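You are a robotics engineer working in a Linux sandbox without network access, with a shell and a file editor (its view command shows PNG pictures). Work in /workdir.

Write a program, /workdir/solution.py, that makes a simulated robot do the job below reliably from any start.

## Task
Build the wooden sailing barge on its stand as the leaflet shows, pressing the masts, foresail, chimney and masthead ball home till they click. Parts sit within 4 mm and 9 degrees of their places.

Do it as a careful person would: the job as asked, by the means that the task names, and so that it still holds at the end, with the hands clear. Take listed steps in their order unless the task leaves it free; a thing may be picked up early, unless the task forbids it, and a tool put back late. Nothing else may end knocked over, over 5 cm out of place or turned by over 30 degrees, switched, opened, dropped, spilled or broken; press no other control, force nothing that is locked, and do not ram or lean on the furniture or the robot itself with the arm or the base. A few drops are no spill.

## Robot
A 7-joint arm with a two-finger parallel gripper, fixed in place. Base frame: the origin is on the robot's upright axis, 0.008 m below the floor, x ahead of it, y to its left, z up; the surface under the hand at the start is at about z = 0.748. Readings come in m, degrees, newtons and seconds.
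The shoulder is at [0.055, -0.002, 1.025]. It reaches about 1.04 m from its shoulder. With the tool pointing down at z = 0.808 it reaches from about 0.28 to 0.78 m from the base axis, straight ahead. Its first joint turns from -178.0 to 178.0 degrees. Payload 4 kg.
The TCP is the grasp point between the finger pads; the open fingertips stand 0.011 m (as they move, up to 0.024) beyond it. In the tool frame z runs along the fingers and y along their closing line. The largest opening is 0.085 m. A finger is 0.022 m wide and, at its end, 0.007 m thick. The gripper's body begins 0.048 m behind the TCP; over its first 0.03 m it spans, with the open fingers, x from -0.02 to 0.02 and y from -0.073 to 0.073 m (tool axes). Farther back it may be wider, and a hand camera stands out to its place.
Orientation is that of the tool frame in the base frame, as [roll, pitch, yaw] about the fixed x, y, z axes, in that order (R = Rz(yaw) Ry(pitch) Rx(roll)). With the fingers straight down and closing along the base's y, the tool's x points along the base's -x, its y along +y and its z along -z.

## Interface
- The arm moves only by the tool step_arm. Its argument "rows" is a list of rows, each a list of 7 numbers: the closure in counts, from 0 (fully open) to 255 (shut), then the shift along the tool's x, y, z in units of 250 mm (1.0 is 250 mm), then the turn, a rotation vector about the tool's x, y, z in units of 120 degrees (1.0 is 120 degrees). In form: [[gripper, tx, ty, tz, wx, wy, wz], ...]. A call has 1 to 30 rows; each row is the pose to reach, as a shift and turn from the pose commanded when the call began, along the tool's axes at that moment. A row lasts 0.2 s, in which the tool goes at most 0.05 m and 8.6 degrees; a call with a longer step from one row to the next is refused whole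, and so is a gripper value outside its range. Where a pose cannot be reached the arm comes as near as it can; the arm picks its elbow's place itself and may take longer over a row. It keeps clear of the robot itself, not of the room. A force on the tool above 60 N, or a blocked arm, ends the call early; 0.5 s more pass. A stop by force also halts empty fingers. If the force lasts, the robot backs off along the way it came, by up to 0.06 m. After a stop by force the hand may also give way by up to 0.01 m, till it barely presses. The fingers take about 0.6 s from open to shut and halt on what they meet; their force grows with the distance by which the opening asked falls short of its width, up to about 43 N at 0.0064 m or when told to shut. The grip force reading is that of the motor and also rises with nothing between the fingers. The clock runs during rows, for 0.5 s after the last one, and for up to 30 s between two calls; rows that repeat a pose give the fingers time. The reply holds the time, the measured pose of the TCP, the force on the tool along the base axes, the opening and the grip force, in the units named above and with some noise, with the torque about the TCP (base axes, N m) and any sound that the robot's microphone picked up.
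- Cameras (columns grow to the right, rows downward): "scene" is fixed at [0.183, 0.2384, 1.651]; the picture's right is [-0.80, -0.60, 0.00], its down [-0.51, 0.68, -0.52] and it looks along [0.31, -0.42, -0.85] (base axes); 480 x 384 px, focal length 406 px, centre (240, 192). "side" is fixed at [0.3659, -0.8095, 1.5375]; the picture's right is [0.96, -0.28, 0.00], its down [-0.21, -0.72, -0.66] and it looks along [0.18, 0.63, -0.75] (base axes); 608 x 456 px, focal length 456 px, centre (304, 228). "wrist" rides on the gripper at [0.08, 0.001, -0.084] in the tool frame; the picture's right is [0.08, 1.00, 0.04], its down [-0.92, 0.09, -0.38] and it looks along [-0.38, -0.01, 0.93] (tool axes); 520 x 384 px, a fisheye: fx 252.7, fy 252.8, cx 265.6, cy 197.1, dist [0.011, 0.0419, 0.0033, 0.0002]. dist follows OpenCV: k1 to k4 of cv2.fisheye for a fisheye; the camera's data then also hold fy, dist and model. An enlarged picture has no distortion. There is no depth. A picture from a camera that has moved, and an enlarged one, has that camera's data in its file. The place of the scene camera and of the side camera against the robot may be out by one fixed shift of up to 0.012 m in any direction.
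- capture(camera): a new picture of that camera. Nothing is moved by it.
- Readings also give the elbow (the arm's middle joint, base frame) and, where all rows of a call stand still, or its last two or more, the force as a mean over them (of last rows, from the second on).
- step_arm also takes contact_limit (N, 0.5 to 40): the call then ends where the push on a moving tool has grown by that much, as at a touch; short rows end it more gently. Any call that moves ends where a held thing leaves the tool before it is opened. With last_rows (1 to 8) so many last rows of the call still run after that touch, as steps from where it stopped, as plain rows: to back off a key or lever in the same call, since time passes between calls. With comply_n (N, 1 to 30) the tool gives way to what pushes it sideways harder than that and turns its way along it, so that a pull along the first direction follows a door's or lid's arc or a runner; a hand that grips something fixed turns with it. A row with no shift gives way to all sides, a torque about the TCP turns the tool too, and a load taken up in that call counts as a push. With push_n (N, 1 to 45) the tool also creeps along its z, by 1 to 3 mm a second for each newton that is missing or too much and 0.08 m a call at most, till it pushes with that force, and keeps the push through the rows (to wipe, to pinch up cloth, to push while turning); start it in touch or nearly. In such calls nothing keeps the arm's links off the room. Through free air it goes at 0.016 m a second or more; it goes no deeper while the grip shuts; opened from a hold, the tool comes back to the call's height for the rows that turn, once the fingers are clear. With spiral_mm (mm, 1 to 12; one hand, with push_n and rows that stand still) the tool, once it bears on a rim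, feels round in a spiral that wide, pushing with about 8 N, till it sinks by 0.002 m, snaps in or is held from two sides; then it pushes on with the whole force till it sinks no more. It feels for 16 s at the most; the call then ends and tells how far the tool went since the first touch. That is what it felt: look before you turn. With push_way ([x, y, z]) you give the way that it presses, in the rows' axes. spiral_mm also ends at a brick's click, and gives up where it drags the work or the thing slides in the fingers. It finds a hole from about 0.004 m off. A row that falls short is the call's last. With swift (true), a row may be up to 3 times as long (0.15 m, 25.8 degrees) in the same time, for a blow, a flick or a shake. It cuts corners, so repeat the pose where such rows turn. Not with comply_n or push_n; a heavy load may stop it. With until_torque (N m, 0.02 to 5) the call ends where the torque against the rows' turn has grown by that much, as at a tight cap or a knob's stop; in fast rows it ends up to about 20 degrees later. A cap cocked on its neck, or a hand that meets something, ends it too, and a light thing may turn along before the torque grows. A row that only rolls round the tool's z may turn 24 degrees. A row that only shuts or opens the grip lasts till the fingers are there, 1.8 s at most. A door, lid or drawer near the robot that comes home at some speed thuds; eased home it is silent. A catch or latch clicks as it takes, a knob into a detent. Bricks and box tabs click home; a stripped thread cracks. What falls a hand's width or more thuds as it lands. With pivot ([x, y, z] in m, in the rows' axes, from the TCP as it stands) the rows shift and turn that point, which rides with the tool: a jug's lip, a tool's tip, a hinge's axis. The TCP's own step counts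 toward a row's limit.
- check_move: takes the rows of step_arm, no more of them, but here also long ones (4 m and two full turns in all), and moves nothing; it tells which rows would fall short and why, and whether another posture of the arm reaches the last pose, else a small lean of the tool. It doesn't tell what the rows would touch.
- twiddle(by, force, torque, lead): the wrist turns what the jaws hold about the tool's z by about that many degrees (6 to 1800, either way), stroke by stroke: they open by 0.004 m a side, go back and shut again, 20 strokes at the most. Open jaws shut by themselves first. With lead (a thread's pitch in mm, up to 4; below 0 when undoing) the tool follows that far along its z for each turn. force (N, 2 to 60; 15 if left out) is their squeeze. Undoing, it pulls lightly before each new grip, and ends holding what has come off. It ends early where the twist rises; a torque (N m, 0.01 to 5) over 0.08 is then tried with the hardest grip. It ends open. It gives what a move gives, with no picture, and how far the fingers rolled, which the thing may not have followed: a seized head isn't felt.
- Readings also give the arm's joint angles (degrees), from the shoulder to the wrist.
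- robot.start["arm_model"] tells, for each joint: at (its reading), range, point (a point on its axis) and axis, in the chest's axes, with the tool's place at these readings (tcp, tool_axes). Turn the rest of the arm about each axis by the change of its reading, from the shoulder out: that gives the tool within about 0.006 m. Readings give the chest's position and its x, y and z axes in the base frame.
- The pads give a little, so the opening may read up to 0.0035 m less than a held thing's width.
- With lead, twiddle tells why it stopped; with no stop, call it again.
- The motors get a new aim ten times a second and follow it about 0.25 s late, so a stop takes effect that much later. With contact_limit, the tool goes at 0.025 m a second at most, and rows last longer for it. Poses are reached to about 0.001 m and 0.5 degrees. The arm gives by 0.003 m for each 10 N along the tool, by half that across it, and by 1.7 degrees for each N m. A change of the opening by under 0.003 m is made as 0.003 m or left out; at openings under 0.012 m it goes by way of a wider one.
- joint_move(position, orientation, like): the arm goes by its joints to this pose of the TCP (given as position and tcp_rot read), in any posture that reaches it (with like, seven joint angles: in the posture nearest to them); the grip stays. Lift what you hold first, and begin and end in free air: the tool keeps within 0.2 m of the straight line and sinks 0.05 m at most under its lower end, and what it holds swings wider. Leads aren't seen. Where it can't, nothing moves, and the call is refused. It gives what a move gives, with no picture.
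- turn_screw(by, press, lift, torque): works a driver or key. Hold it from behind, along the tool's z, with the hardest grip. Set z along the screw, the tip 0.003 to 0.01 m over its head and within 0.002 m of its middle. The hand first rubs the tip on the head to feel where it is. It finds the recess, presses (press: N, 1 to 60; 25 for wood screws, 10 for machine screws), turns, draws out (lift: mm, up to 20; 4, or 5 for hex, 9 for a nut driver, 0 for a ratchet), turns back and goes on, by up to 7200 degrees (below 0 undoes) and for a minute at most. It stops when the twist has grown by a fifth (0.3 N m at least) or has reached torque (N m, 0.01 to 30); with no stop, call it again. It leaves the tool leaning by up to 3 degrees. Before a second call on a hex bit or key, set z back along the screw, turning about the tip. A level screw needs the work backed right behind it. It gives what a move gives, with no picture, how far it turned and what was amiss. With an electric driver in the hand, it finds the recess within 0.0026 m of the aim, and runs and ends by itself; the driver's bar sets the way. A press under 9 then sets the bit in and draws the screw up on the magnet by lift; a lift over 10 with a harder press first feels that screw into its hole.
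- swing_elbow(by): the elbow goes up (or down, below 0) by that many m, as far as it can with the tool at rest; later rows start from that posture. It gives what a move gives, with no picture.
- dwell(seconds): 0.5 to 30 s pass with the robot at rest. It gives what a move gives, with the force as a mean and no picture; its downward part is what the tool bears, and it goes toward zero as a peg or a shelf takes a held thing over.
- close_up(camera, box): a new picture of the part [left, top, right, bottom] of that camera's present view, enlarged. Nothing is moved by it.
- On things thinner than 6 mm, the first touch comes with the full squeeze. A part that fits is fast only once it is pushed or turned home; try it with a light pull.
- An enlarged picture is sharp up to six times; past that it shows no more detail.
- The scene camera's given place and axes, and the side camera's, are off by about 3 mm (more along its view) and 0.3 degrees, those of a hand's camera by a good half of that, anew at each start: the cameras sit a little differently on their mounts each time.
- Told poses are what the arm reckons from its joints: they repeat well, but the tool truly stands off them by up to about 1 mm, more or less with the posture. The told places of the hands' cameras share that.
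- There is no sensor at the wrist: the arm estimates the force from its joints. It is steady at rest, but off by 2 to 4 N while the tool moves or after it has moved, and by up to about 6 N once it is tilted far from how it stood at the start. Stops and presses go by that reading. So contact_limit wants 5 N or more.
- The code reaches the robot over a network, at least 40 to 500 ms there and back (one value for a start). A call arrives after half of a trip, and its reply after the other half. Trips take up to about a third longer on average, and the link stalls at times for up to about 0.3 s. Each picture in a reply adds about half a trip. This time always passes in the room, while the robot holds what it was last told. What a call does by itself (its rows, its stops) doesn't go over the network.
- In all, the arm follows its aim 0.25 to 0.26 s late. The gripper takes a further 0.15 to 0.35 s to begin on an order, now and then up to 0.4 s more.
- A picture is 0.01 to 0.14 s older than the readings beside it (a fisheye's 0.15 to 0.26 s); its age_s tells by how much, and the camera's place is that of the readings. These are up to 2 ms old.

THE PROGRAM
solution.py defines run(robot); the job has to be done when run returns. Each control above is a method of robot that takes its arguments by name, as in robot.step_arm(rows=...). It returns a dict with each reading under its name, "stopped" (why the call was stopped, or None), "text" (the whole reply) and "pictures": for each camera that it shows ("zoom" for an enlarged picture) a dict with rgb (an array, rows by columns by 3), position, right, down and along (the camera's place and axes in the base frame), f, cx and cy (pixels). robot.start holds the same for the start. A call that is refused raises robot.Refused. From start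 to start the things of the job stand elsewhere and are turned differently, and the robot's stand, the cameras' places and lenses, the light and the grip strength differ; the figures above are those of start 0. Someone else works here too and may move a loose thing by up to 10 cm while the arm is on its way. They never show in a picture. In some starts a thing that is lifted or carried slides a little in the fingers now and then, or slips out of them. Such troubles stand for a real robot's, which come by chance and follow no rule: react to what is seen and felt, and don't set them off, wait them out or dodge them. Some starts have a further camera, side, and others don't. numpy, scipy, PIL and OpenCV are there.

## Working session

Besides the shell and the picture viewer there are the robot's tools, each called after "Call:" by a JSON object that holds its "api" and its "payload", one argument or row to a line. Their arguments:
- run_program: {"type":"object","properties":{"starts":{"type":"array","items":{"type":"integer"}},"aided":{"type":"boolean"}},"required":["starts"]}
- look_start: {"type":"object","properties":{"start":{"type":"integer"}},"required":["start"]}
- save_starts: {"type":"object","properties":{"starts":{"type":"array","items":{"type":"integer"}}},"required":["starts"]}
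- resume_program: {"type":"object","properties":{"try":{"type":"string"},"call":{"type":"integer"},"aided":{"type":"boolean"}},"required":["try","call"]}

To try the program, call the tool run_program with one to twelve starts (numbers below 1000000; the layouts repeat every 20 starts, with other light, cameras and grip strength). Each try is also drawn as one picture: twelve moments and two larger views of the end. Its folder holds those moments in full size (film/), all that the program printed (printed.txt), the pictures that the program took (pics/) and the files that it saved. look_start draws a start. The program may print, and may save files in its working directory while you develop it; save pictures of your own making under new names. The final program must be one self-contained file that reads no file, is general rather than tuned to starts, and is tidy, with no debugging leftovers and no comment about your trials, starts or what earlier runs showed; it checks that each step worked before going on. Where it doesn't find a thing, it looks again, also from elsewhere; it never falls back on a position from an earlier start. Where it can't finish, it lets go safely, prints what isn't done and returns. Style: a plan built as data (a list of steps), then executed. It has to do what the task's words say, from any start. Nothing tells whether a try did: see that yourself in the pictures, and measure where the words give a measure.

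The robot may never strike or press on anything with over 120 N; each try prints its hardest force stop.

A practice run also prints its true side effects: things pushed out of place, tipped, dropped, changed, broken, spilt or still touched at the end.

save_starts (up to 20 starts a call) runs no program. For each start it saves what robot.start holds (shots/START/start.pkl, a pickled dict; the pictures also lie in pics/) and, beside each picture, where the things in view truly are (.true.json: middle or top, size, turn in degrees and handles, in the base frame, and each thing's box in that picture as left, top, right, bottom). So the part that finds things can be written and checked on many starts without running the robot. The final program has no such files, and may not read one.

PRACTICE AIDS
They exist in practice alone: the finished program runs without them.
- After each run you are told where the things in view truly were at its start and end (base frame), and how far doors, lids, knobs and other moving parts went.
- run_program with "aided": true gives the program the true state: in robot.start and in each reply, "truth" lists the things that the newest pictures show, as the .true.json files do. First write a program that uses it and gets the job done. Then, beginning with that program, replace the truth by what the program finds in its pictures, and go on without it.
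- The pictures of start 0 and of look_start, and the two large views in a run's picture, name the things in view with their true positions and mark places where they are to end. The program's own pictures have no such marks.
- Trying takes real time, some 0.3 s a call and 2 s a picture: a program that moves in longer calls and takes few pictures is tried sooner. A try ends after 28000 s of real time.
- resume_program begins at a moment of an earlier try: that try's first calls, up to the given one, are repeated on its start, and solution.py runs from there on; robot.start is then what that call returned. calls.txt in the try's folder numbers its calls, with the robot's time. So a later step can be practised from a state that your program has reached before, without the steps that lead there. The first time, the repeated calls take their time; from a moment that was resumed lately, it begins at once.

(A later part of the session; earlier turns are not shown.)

```bash
mkdir -p /workdir/src /workdir/dev; cd /workdir
cat > dev/collect_base.py <<'EOF'
import numpy as np, pickle, time
from scipy.spatial.transform import Rotation as Rot
def unit(v): v=np.asarray(v,float); return v/np.linalg.norm(v)
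def ik(p,R):
    W=p-309.5*R[:,2]; phi=np.arctan2(W[1],W[0]-60); r=np.hypot(W[0]-60,W[1]); h=W[2]-1025
    c=(r*r+h*h-420.8**2-314.3**2)/(2*420.8*314.3)
    if c>0.96 or c<-0.78: return None
    j4=np.arccos(c); j2=np.arctan2(r,h)-np.arctan2(314.3*np.sin(j4),420.8+314.3*c)
    f=np.array([np.sin(j2+j4)*np.cos(phi),np.sin(j2+j4)*np.sin(phi),np.cos(j2+j4)])
    n=np.array([-np.sin(phi),np.cos(phi),0]); a=unit(np.cross(f,R[:,2]))
    ang=lambda u,v,ax: np.arctan2(np.cross(u,v)@ax,u@v)
    q=np.degrees([phi,j2,0,j4,ang(n,a,-f),np.arccos(f@R[:,2]),ang(a,-R[:,1],-R[:,2])])
    if abs(q[5])>112 or abs(q[6])>170: return None
    return q
class C:
    def __init__(s,robot):
        s.robot=robot; s.r=robot.start; s.p,s.R=s.pose(); s.g=0
        w=s.w=robot.start['pictures']['wrist']
        s.cp=s.R.T@(np.array(w['position'])*1000-s.p); s.cR=s.R.T@np.array([w['right'],w['down'],w['along']]).T
        s.data=[]; s.log=open('log.txt','w')
    def pose(s): return np.array(s.r['position'])*1000,Rot.from_euler('xyz',s.r['tcp_rot'],degrees=True).as_matrix()
    def jm(s,p,R):
        q=ik(p,R)
        if q is None: return False
        try: s.r=s.robot.joint_move(position=[float(x) for x in p/1000],orientation=[float(x) for x in Rot.from_matrix(R).as_euler('xyz',degrees=True)],like=[float(x) for x in q])
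        except s.robot.Refused as e:
            print('refused',e,q.round(),file=s.log); return False
        print('jm',s.r['t'],q.round(),s.r['joint angles'],s.r['stopped'],file=s.log,flush=True)
        s.p,s.R=p,R
        return True
    def go(s,p,R=None,g=None,step=40,**kw):
        if R is None: R=s.R
        if g is not None: s.g=g
        p=np.array(p,float)
        d=s.R.T@(p-s.p); w=Rot.from_matrix(s.R.T@R).as_rotvec(degrees=True)
        n=int(max(np.linalg.norm(d)/step,np.linalg.norm(w)/8))+1
        s.r=s.robot.step_arm(rows=[[float(x) for x in [s.g,*(d*k/n/250),*(w*k/n/120)]] for k in range(1,n+1)],**kw)
        s.p,s.R=p,R
        print('go',p.round(1),kw,(s.pose()[0]-p).round(1),s.r['text'].replace('\n',' | '),file=s.log,flush=True)
        if s.r['stopped']: s.p,s.R=s.pose()
        return s.r
    def shoot(s,tag,pt,half):
        p,R=s.pose(); c=(R@s.cR).T@(pt-p-R@s.cp); w=s.w
        h=half/c[2]; xy=c[:2]/c[2]+h*np.array([[-1,0],[1,0],[0,-1],[0,1]])
        r=np.linalg.norm(xy,axis=1); th=np.arctan(r); k=w['dist']
        uv=xy*((th*(1+k[0]*th**2+k[1]*th**4+k[2]*th**6))/r)[:,None]*w['f']+[w['cx'],w['cy']]
        box=[float(x) for x in (*np.maximum(uv.min(0),0),*np.minimum(uv.max(0),[520,384]))]
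        z=s.robot.close_up(camera='wrist',box=box)
        d=dict(z['pictures']['zoom']); d.update(tag=tag,pt=pt,tp=p,tR=R,truth=z.get('truth'),opening=s.r['opening']); s.data.append(d)
        print(tag,np.round(box),d['f'],d['cx'],d['cy'],file=s.log,flush=True)
    def view(s,pt,az,off,dist):
        # camera stands in direction az from pt, off degrees from vertical
        for tilt in (max(0,off-30),max(0,off-40),max(0,off-15)):
            R=(Rot.from_euler('z',az,degrees=True)*Rot.from_euler('y',tilt,degrees=True)*Rot.from_euler('x',180,degrees=True)).as_matrix()
            cam=pt+dist*Rot.from_euler('yz',[off,az],degrees=True).apply([0,0,1])
            p=cam-R@s.cp
            if ik(p,R) is not None: return p,R
        for tilt in (-off-10,-off,-off+10):
            R=(Rot.from_euler('z',az+180,degrees=True)*Rot.from_euler('y',tilt,degrees=True)*Rot.from_euler('x',180,degrees=True)).as_matrix()
            p=cam-R@s.cp
            if ik(p,R) is not None: return p,R
    def save(s): pickle.dump(s.data,open('data.pkl','wb'))
EOF
cat dev/collect_base.py > solution.py; cat >> solution.py <<'EOF'
def run(robot):
    c=C(robot); T=robot.start['truth']
    P=lambda n:[np.array(t['centre'])*1000 for t in T if t['name']==n][0]
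    mm,sm=P('main mast'),P('small mast'); zt=min(t['foot_top_z'][0] for t in T if t['tilt']==0)*1000
    hull=(mm+sm)/2+[-52,0,0]; hull[2]=zt+50
    things=[(t['name'],np.array(t['centre'])*1000,np.linalg.norm(t['size'])*500+6) for t in T if t['name']!='toy barrel']
    things+=[('barrel',P('toy barrel'),25),('hull',hull,170),('aft',hull+[0,100,0],65),('mid',hull,65),('bow',hull+[0,-100,0],65),('fore',mm+[-90,0,-25],85),('mtop',mm+[0,-50,70],40),('mfoot',mm+[0,-50,-70],40)]
    c.go([c.p[0],c.p[1],zt+330])
    for az,off in ((0,3),(-80,50),(-150,45),(100,42),(180,62),(20,38)):
        first=True
        for n,pt,h in sorted(things,key=lambda t:t[1][1]):
            for dist in range(200,600,20):
                v=c.view(pt,az,off,max(dist,h*2))
                if v and v[0][2]>zt+(215 if v[0][0]>560 else 130) and v[0][0]<740: break
            else: continue
            q=ik(*v)
            if abs(q[6]-c.r['joint angles'][6])>100 or abs(c.r['joint angles'][2])>45:
                if c.p[2]<zt+240: c.go([min(c.p[0],540),c.p[1],zt+260])
                if not c.jm(np.array([min(v[0][0],540),v[0][1],max(v[0][2],zt+260)]),v[1]): continue
            c.go(*v); c.go(*v); c.shoot(n,pt,h)
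    c.save()
EOF
```

```text
(no output)
```

Call:
{"api": "run_program", "payload": {
  "starts": [0,2,8,1],
  "aided": true
}}

```text
start 0: the program ran to its end; ended at 475 s after 282 calls; force stops 0; side effects: none; picture: runs/008_start0/film.png
truly, at the start (base frame, m): rudder middle [0.477, 0.13, 0.779], turned -7.0 degrees; leeboard middle [0.535, 0.16, 0.757], turned 54.0 degrees; leeboard middle [0.484, -0.182, 0.759], turned 7.0 degrees; deck cabin middle [0.552, -0.026, 0.773], turned 142.0 degrees; long hatch cover middle [0.504, -0.254, 0.771], turned -122.0 degrees; toy barrel middle [0.552, -0.317, 0.768], turned -142.0 degrees; toy barrel middle [0.509, -0.086, 0.768], turned 4.0 degrees; toy barrel middle [0.375, -0.384, 0.76], turned 22.0 degrees; toy barrel middle [0.377, -0.184, 0.76], turned 145.0 degrees; short hatch cover middle [0.373, -0.12, 0.762], turned -72.0 degrees; lifebuoy middle [0.503, -0.543, 0.754], turned -98.0 degrees; windlass middle [0.461, -0.335, 0.763], turned -119.0 degrees; topsail middle [0.776, -0.179, 0.771], turned -123.0 degrees; stove chimney middle [0.415, 0.106, 0.756], turned 18.0 degrees; small mast middle [0.746, 0.078, 0.808], turned -89.0 degrees; main mast middle [0.755, -0.441, 0.842], turned -89.0 degrees
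truly, at the end (base frame, m): rudder middle [0.477, 0.13, 0.779], turned -7.0 degrees; leeboard middle [0.535, 0.16, 0.757], turned 54.0 degrees; leeboard middle [0.484, -0.182, 0.759], turned 7.0 degrees; deck cabin middle [0.552, -0.026, 0.773], turned 142.0 degrees; long hatch cover middle [0.504, -0.254, 0.771], turned -122.0 degrees; toy barrel middle [0.552, -0.317, 0.768], turned -142.0 degrees; toy barrel middle [0.509, -0.086, 0.768], turned 4.0 degrees; toy barrel middle [0.375, -0.384, 0.76], turned 22.0 degrees; toy barrel middle [0.377, -0.184, 0.76], turned 145.0 degrees; short hatch cover middle [0.373, -0.12, 0.762], turned -72.0 degrees; lifebuoy middle [0.503, -0.543, 0.754], turned -98.0 degrees; windlass middle [0.461, -0.335, 0.763], turned -119.0 degrees; topsail middle [0.776, -0.179, 0.771], turned -123.0 degrees; stove chimney middle [0.415, 0.106, 0.756], turned 18.0 degrees; small mast middle [0.746, 0.078, 0.808], turned -89.0 degrees; main mast middle [0.755, -0.441, 0.842], turned -89.0 degrees

start 2: the program ran to its end; ended at 374 s after 300 calls; force stops 0; side effects: none; picture: runs/008_start2/film.png
truly, at the start (base frame, m): rudder middle [0.4, 0.256, 0.76], turned -86.0 degrees; leeboard middle [0.44, 0.221, 0.755], turned 97.0 degrees; leeboard middle [0.438, -0.289, 0.747], turned 106.0 degrees; deck cabin middle [0.483, 0.37, 0.754], turned 156.0 degrees; long hatch cover middle [0.445, 0.057, 0.761], turned 81.0 degrees; toy barrel middle [0.354, -0.06, 0.75], turned -6.0 degrees; toy barrel middle [0.422, -0.177, 0.747], turned -102.0 degrees; toy barrel middle [0.375, -0.181, 0.75], turned 167.0 degrees; toy barrel middle [0.374, 0.015, 0.75], turned 127.0 degrees; short hatch cover middle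 [0.427, -0.104, 0.757], turned -137.0 degrees; lifebuoy middle [0.365, 0.106, 0.743], turned 98.0 degrees; windlass middle [0.479, -0.355, 0.748], turned -60.0 degrees; topsail middle [0.737, 0.05, 0.76], turned -107.0 degrees; stove chimney middle [0.381, 0.191, 0.746], turned 40.0 degrees; small mast middle [0.702, 0.27, 0.797], turned -88.0 degrees; main mast middle [0.718, -0.241, 0.83], turned -88.0 degrees
truly, at the end (base frame, m): rudder middle [0.4, 0.256, 0.76], turned -86.0 degrees; leeboard middle [0.44, 0.221, 0.755], turned 97.0 degrees; leeboard middle [0.438, -0.289, 0.747], turned 106.0 degrees; deck cabin middle [0.483, 0.37, 0.754], turned 156.0 degrees; long hatch cover middle [0.445, 0.057, 0.761], turned 81.0 degrees; toy barrel middle [0.354, -0.06, 0.75], turned -6.0 degrees; toy barrel middle [0.422, -0.177, 0.747], turned -102.0 degrees; toy barrel middle [0.375, -0.181, 0.75], turned 167.0 degrees; toy barrel middle [0.374, 0.015, 0.75], turned 127.0 degrees; short hatch cover middle [0.427, -0.104, 0.757], turned -137.0 degrees; lifebuoy middle [0.365, 0.106, 0.743], turned 98.0 degrees; windlass middle [0.479, -0.355, 0.748], turned -60.0 degrees; topsail middle [0.737, 0.05, 0.76], turned -107.0 degrees; stove chimney middle [0.381, 0.191, 0.746], turned 40.0 degrees; small mast middle [0.702, 0.27, 0.797], turned -88.0 degrees; main mast middle [0.718, -0.241, 0.83], turned -88.0 degrees

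start 8: the program ran to its end; ended at 365 s after 249 calls; force stops 0; side effects: none; picture: runs/008_start8/film.png
truly, at the start (base frame, m): rudder middle [0.671, 0.081, 0.763], turned -59.0 degrees; leeboard middle [0.491, 0.096, 0.741], turned 9.0 degrees; leeboard middle [0.594, -0.503, 0.745], turned -168.0 degrees; deck cabin middle [0.695, 0.158, 0.757], turned -131.0 degrees; long hatch cover middle [0.558, -0.066, 0.756], turned 161.0 degrees; toy barrel middle [0.535, -0.22, 0.753], turned 38.0 degrees; toy barrel middle [0.48, -0.222, 0.744], turned -179.0 degrees; toy barrel middle [0.567, -0.136, 0.753], turned 107.0 degrees; toy barrel middle [0.492, -0.163, 0.741], turned -94.0 degrees; short hatch cover middle [0.42, -0.42, 0.746], turned 96.0 degrees; lifebuoy middle [0.647, -0.371, 0.746], turned 45.0 degrees; windlass middle [0.439, -0.325, 0.742], turned -54.0 degrees; topsail middle [0.755, 0.115, 0.755], turned -1.0 degrees; stove chimney middle [0.577, 0.191, 0.748], turned 60.0 degrees; small mast middle [0.837, 0.132, 0.793], turned -94.0 degrees; main mast middle [0.799, -0.402, 0.828], turned -94.0 degrees
truly, at the end (base frame, m): rudder middle [0.671, 0.081, 0.763], turned -59.0 degrees; leeboard middle [0.491, 0.096, 0.741], turned 9.0 degrees; leeboard middle [0.594, -0.503, 0.745], turned -168.0 degrees; deck cabin middle [0.695, 0.158, 0.757], turned -131.0 degrees; long hatch cover middle [0.558, -0.066, 0.756], turned 161.0 degrees; toy barrel middle [0.535, -0.22, 0.753], turned 38.0 degrees; toy barrel middle [0.48, -0.222, 0.744], turned -179.0 degrees; toy barrel middle [0.567, -0.136, 0.753], turned 107.0 degrees; toy barrel middle [0.492, -0.163, 0.741], turned -94.0 degrees; short hatch cover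 middle [0.42, -0.42, 0.746], turned 96.0 degrees; lifebuoy middle [0.647, -0.371, 0.746], turned 45.0 degrees; windlass middle [0.439, -0.325, 0.742], turned -54.0 degrees; topsail middle [0.755, 0.115, 0.755], turned -1.0 degrees; stove chimney middle [0.577, 0.191, 0.748], turned 60.0 degrees; small mast middle [0.837, 0.132, 0.793], turned -94.0 degrees; main mast middle [0.799, -0.402, 0.828], turned -94.0 degrees

start 1: the program ran to its end; ended at 326 s after 255 calls; force stops 0; side effects: none; picture: runs/008_start1/film.png
truly, at the start (base frame, m): rudder middle [0.602, 0.03, 0.774], turned 71.0 degrees; leeboard middle [0.521, 0.066, 0.757], turned -140.0 degrees; leeboard middle [0.59, -0.308, 0.76], turned 159.0 degrees; deck cabin middle [0.576, 0.19, 0.767], turned 114.0 degrees; long hatch cover middle [0.61, -0.076, 0.766], turned -134.0 degrees; toy barrel middle [0.51, -0.173, 0.754], turned 60.0 degrees; toy barrel middle [0.609, -0.243, 0.763], turned 174.0 degrees; toy barrel middle [0.409, -0.21, 0.754], turned -115.0 degrees; toy barrel middle [0.459, -0.108, 0.754], turned 104.0 degrees; short hatch cover middle [0.535, -0.245, 0.765], turned 39.0 degrees; lifebuoy middle [0.603, -0.382, 0.757], turned -87.0 degrees; windlass middle [0.509, -0.345, 0.758], turned 93.0 degrees; topsail middle [0.725, 0.126, 0.766], turned -161.0 degrees; stove chimney middle [0.524, 0.211, 0.75], turned -91.0 degrees; small mast middle [0.824, 0.167, 0.803], turned -92.0 degrees; main mast middle [0.801, -0.363, 0.838], turned -92.0 degrees
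truly, at the end (base frame, m): rudder middle [0.602, 0.03, 0.774], turned 71.0 degrees; leeboard middle [0.521, 0.066, 0.757], turned -140.0 degrees; leeboard middle [0.59, -0.308, 0.76], turned 159.0 degrees; deck cabin middle [0.576, 0.19, 0.767], turned 114.0 degrees; long hatch cover middle [0.61, -0.076, 0.766], turned -134.0 degrees; toy barrel middle [0.51, -0.173, 0.754], turned 60.0 degrees; toy barrel middle [0.609, -0.243, 0.763], turned 174.0 degrees; toy barrel middle [0.409, -0.21, 0.754], turned -115.0 degrees; toy barrel middle [0.459, -0.108, 0.754], turned 104.0 degrees; short hatch cover middle [0.535, -0.245, 0.765], turned 39.0 degrees; lifebuoy middle [0.603, -0.382, 0.757], turned -87.0 degrees; windlass middle [0.509, -0.345, 0.758], turned 93.0 degrees; topsail middle [0.725, 0.126, 0.766], turned -161.0 degrees; stove chimney middle [0.524, 0.211, 0.75], turned -91.0 degrees; small mast middle [0.824, 0.167, 0.803], turned -92.0 degrees; main mast middle [0.801, -0.363, 0.838], turned -92.0 degrees
```

```bash
cd /workdir; ls -l --time-style=full-iso runs/008_start*/{solution.py,data.pkl} | awk '{print $7,$9}'; grep -h '^jm\|refused' runs/008_start0/log.txt | head -5; cat > dev/mont.py <<'EOF'
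import sys,pickle,numpy as np,cv2
def mont(ims,out='/workdir/pics/a.png',cols=4,size=None):
    if size: ims=[cv2.resize(i,(size,int(size*i.shape[0]/i.shape[1])),interpolation=cv2.INTER_AREA) for i in ims]
    h=max(i.shape[0] for i in ims);w=max(i.shape[1] for i in ims);cols=min(cols,len(ims))
    m=np.zeros((h*((len(ims)+cols-1)//cols),w*cols,3),np.uint8)
    for k,i in enumerate(ims): m[(k//cols)*h:(k//cols)*h+i.shape[0],(k%cols)*w:(k%cols)*w+i.shape[1]]=i
    cv2.imwrite(out,m[...,::-1])
if __name__=='__main__':
    D=pickle.load(open(f'/workdir/runs/{sys.argv[1]}/data.pkl','rb'))
    ims=[]
    for tag in sys.argv[4:]:
      for k,d in enumerate(D):
        if d['tag']==tag or str(k)==tag:
            im=np.array(d['rgb']); cv2.putText(im,str(k),(5,30),0,1,(255,0,255),2); ims.append(im)
    mont(ims,cols=int(sys.argv[2]),size=int(sys.argv[3]))
EOF
python3 -c "
import pickle
for s in (0,1,2,8):
    D=pickle.load(open(f'runs/008_start{s}/data.pkl','rb'))
    print(s,{t:[k for k,d in enumerate(D) if d['tag']==t] for t in sorted({d['tag'] for d in D})})
"; python3 dev/mont.py 008_start2 5 380 leeboard rudder
```

```text
22:11:05.148593565 runs/008_start0/data.pkl
22:05:05.282437915 runs/008_start0/solution.py
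22:09:35.796589294 runs/008_start1/data.pkl
22:05:09.778230494 runs/008_start1/solution.py
22:10:17.504591288 runs/008_start2/data.pkl
22:05:18.375495765 runs/008_start2/solution.py
22:09:56.760590296 runs/008_start8/data.pkl
22:05:13.988067037 runs/008_start8/solution.py
jm 10.5 [-55.  56.   0.  24.   0. 100.  55.] [-55.8, 56.0, -2.2, 23.6, 1.9, 100.5, 54.9] None
jm 182.6 [-44.  40.   0.  58.   7.  73. 143.] [-45.6, 39.7, -2.8, 57.4, 9.1, 73.5, 141.6] None
jm 201.6 [ -14.   29.    0.   99.   68.   51. -112.] [-14.7, 29.0, -0.9, 99.1, 68.8, 51.0, -111.7] None
jm 219.7 [-25.  29.   0.  80.  26.  58. 113.] [-26.0, 29.1, -1.7, 79.8, 27.2, 58.0, 112.4] None
jm 236.8 [  -1.   28.    0.  102.   64.   60. -118.] [0.2, 27.5, 1.6, 101.8, 63.1, 59.0, -117.8] None
0 {'aft': [10, 35, 55, 73], 'barrel': [2, 27, 47, 66, 77], 'bow': [3, 28, 48, 67], 'deck cabin': [11, 20, 36, 56, 81], 'fore': [25, 45, 64], 'hull': [6, 31, 51, 70], 'leeboard': [5, 15, 18, 23, 30, 40, 50, 59, 69, 75, 79, 84], 'lifebuoy': [0, 24, 41, 60], 'long hatch cover': [4, 17, 29, 49, 68, 78], 'main mast': [44, 63], 'mfoot': [43, 62], 'mid': [7, 32, 52, 71], 'mtop': [42, 61], 'rudder': [14, 22, 39, 58, 83], 'short hatch cover': [9, 19, 34, 54, 80], 'small mast': [12, 37, 74], 'stove chimney': [13, 21, 38, 57, 82], 'topsail': [8, 33, 53, 72], 'windlass': [1, 16, 26, 46, 65, 76]}
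1 {'aft': [9, 32, 49, 67], 'barrel': [5, 16, 28, 45, 63, 76], 'bow': [4, 27, 44, 62], 'deck cabin': [13, 19, 37, 52, 72], 'fore': [23, 40, 58], 'hull': [6, 29, 46, 64], 'leeboard': [2, 11, 18, 25, 34, 42, 51, 60, 69, 78], 'lifebuoy': [0, 21, 39, 56], 'long hatch cover': [8, 31, 48, 66], 'main mast': [22, 57], 'mfoot': [55], 'mid': [7, 30, 47, 65], 'mtop': [54], 'rudder': [10, 17, 33, 50, 68, 77], 'short hatch cover': [3, 15, 26, 43, 61, 75], 'small mast': [36, 71], 'stove chimney': [14, 20, 38, 53, 73, 79], 'topsail': [12, 35, 70], 'windlass': [1, 24, 41, 59, 74]}
2 {'aft': [14, 28, 48, 65, 79], 'barrel': [8, 23, 42, 60, 87], 'bow': [7, 41, 59, 77], 'deck cabin': [19, 33, 51, 69, 83, 93], 'fore': [5, 39, 57, 75], 'hull': [9, 24, 43, 61], 'leeboard': [3, 16, 21, 30, 37, 55, 67, 73, 80, 85, 91], 'lifebuoy': [13, 27, 47, 64, 89], 'long hatch cover': [12, 26, 46, 63, 88], 'main mast': [4, 38, 56, 74], 'mfoot': [2, 36, 54, 72], 'mid': [10, 25, 44, 62], 'mtop': [1, 35, 53, 71], 'rudder': [17, 31, 50, 68, 81, 92], 'short hatch cover': [6, 22, 40, 58, 76, 86], 'small mast': [18, 32, 82], 'stove chimney': [15, 29, 49, 66, 90], 'topsail': [11, 45, 78], 'windlass': [0, 20, 34, 52, 70, 84]}
8 {'aft': [7, 30, 49, 65], 'barrel': [4, 14, 26, 45, 62, 73], 'bow': [3, 25, 44, 61], 'deck cabin': [11, 35, 69], 'fore': [22, 41, 58], 'hull': [27, 46, 63], 'leeboard': [9, 17, 19, 32, 37, 51, 53, 75], 'lifebuoy': [1, 23, 42, 59], 'long hatch cover': [6, 15, 29, 48, 74], 'main mast': [21, 40, 57], 'mfoot': [38, 55], 'mid': [5, 28, 47, 64], 'mtop': [54], 'rudder': [8, 16, 31, 50, 66], 'short hatch cover': [0, 20, 39, 56, 71], 'small mast': [34, 68], 'stove chimney': [12, 18, 36, 52, 70], 'topsail': [10, 33, 67], 'windlass': [2, 13, 24, 43, 60, 72]}
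```

View /workdir/pics/a.png

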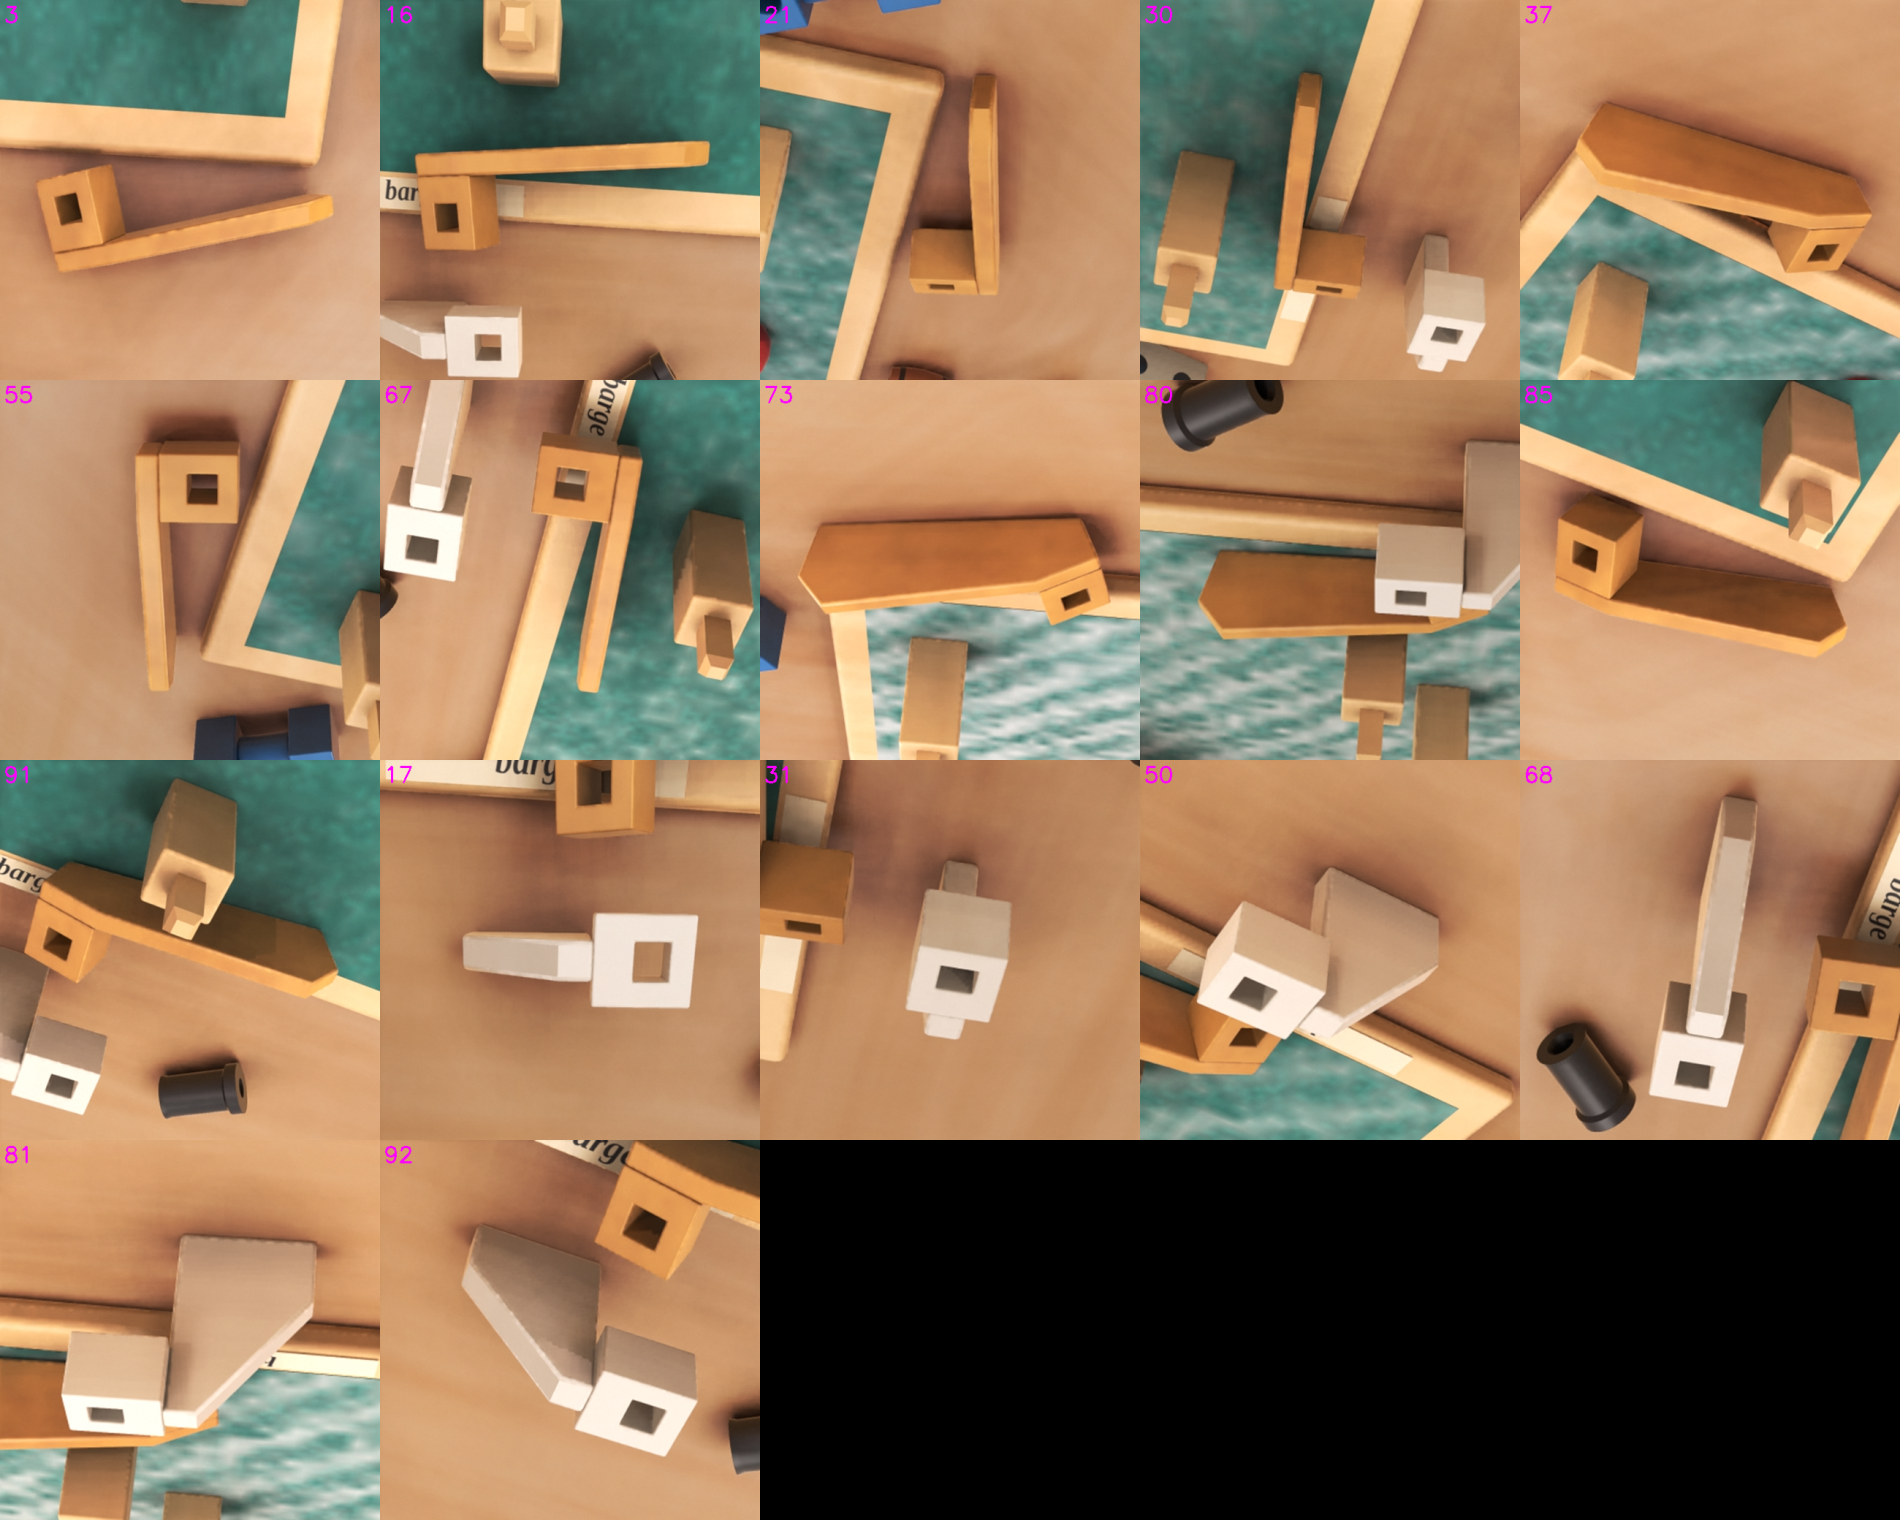

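```bash
cd /workdir; python3 dev/mont.py 008_start0 6 320 11 20 81 4 17 78 9 19 80 1 16 76 2 27 77 0 24 41 13 21 82 8 33 72 12 37 74 25 45 64 42 61 43 62 44 63
```

```text
(no output)
```

View /workdir/pics/a.png

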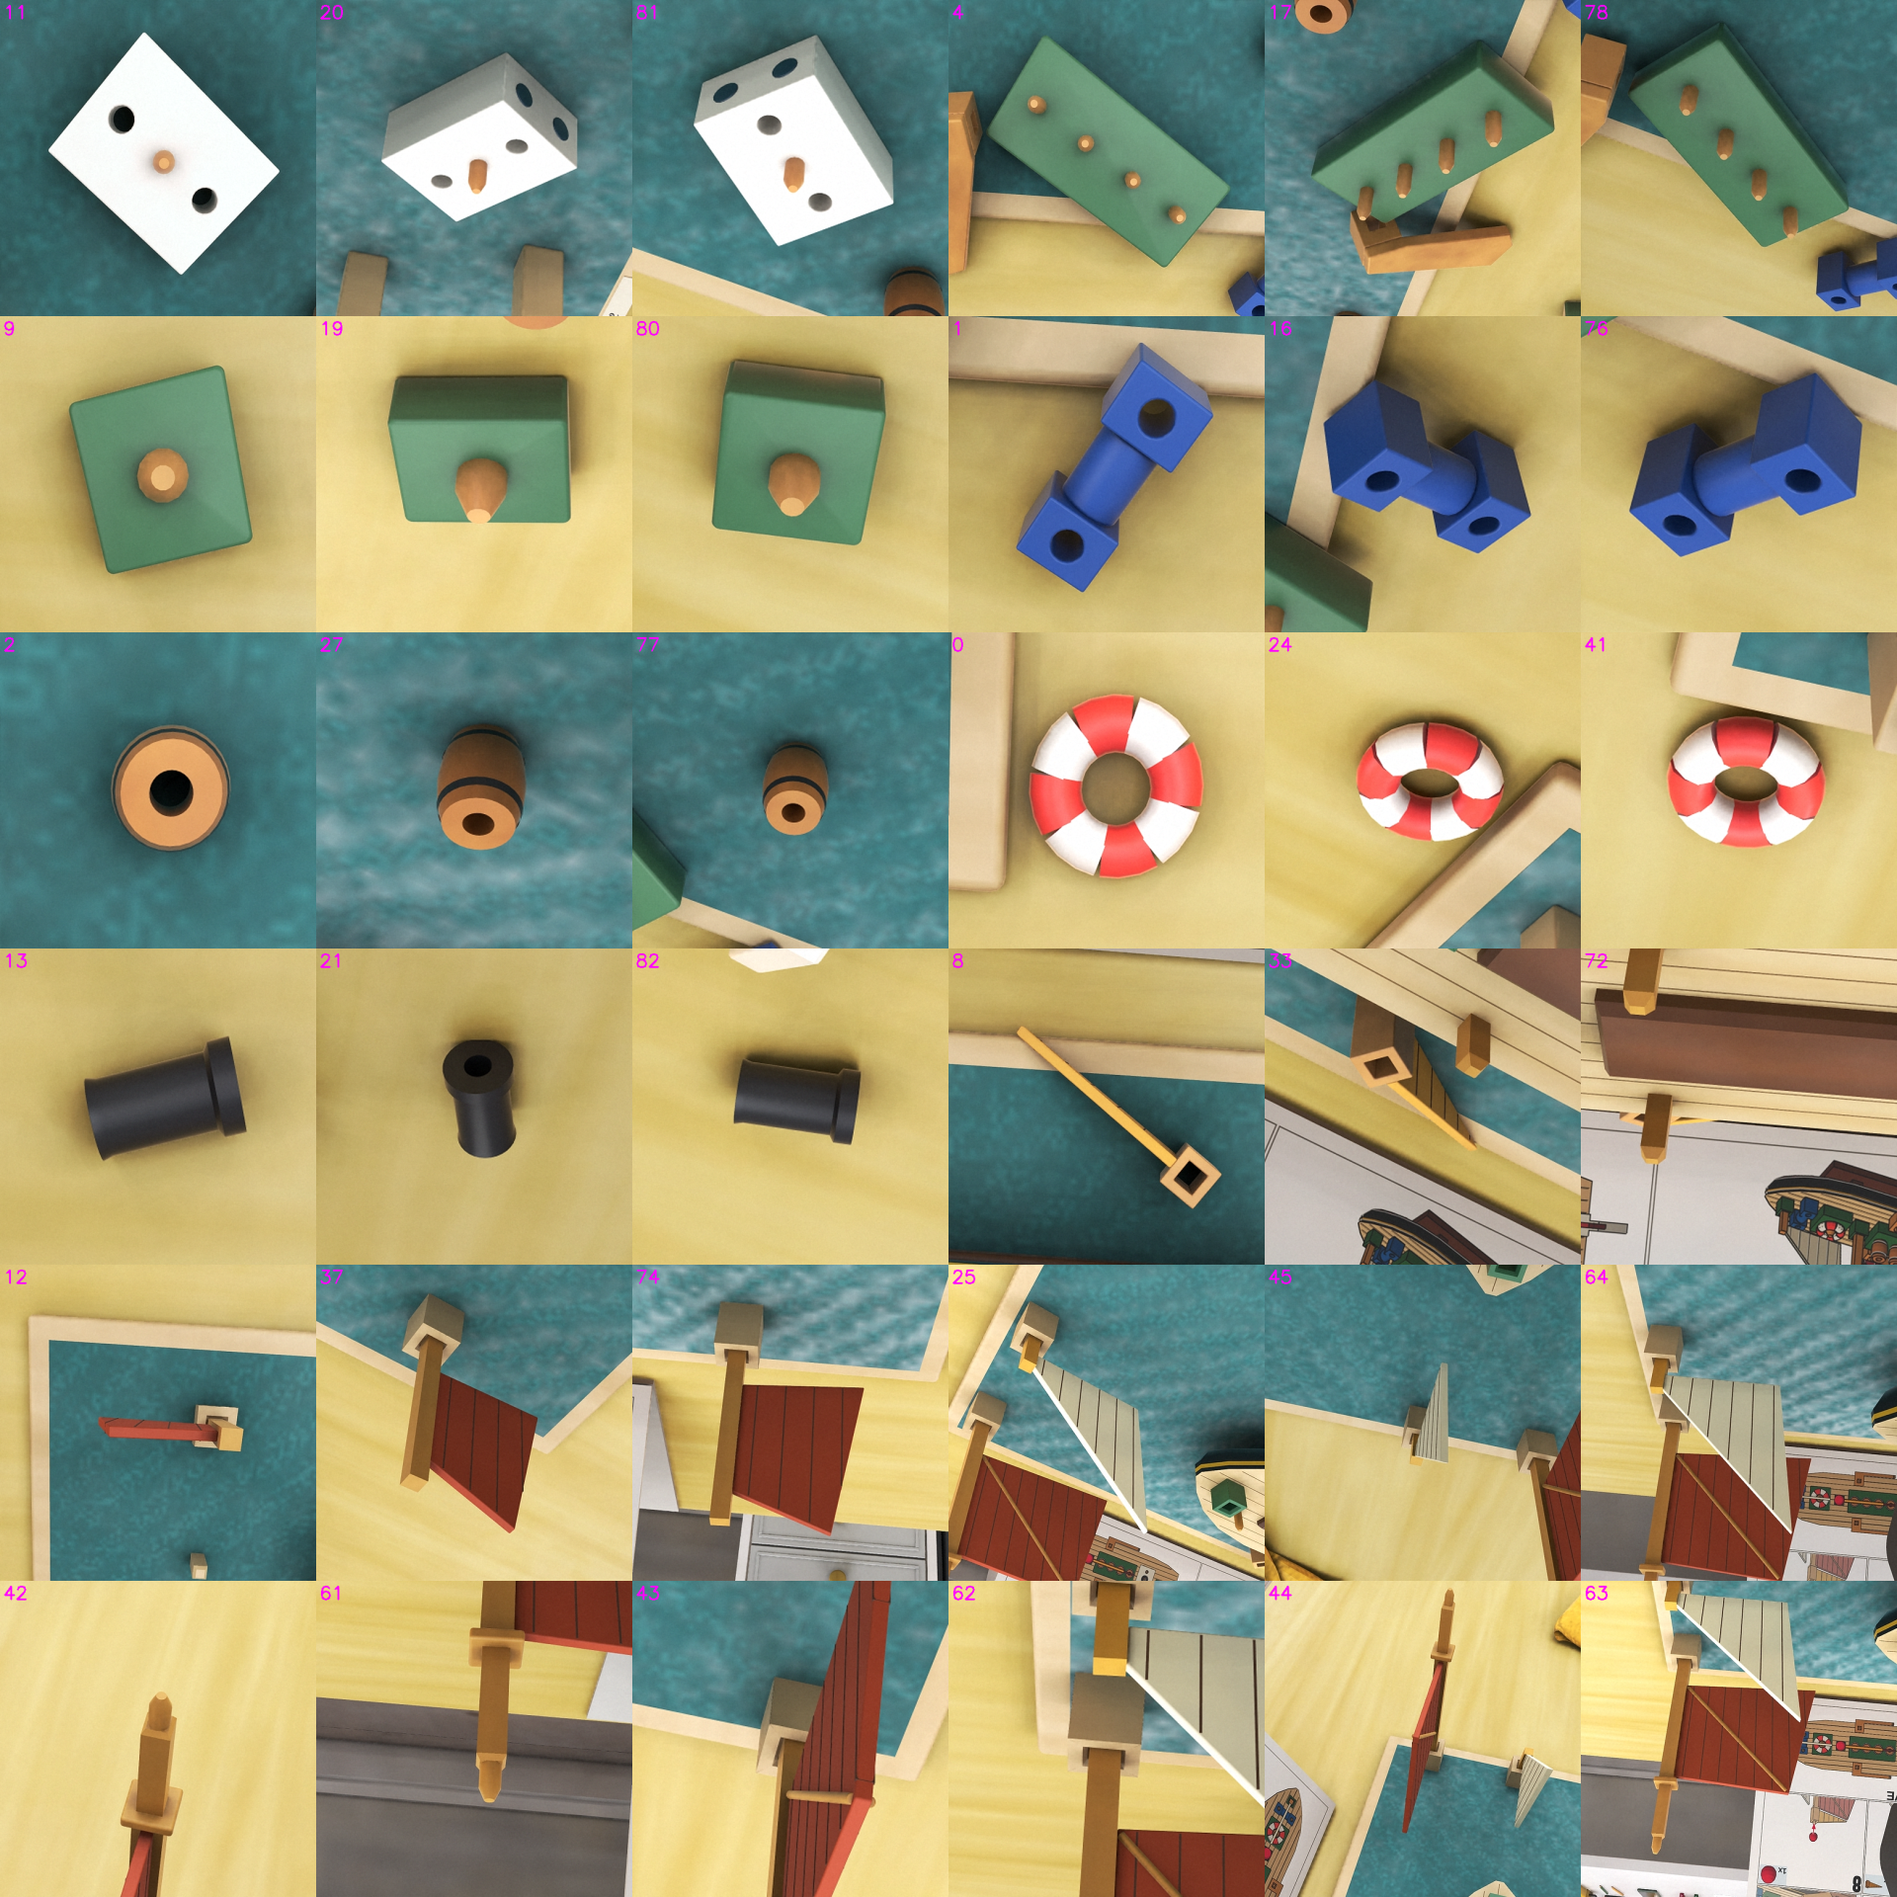

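```bash
cd /workdir; python3 - <<'EOF'
import pickle,sys,numpy as np,cv2
sys.path.insert(0,'dev')
from mont import mont
D={s:pickle.load(open(f'runs/008_start{s}/data.pkl','rb')) for s in (0,1,2,8)}
L=[(0,6),(0,10),(0,7),(0,3),(0,70),(0,73),(0,71),(0,67),(1,6),(1,9),(1,62),(1,10),(1,77),(8,7),(8,61)]
mont([D[s][k]['rgb'] for s,k in L],cols=5,size=380)
EOF
```

```text
(no output)
```

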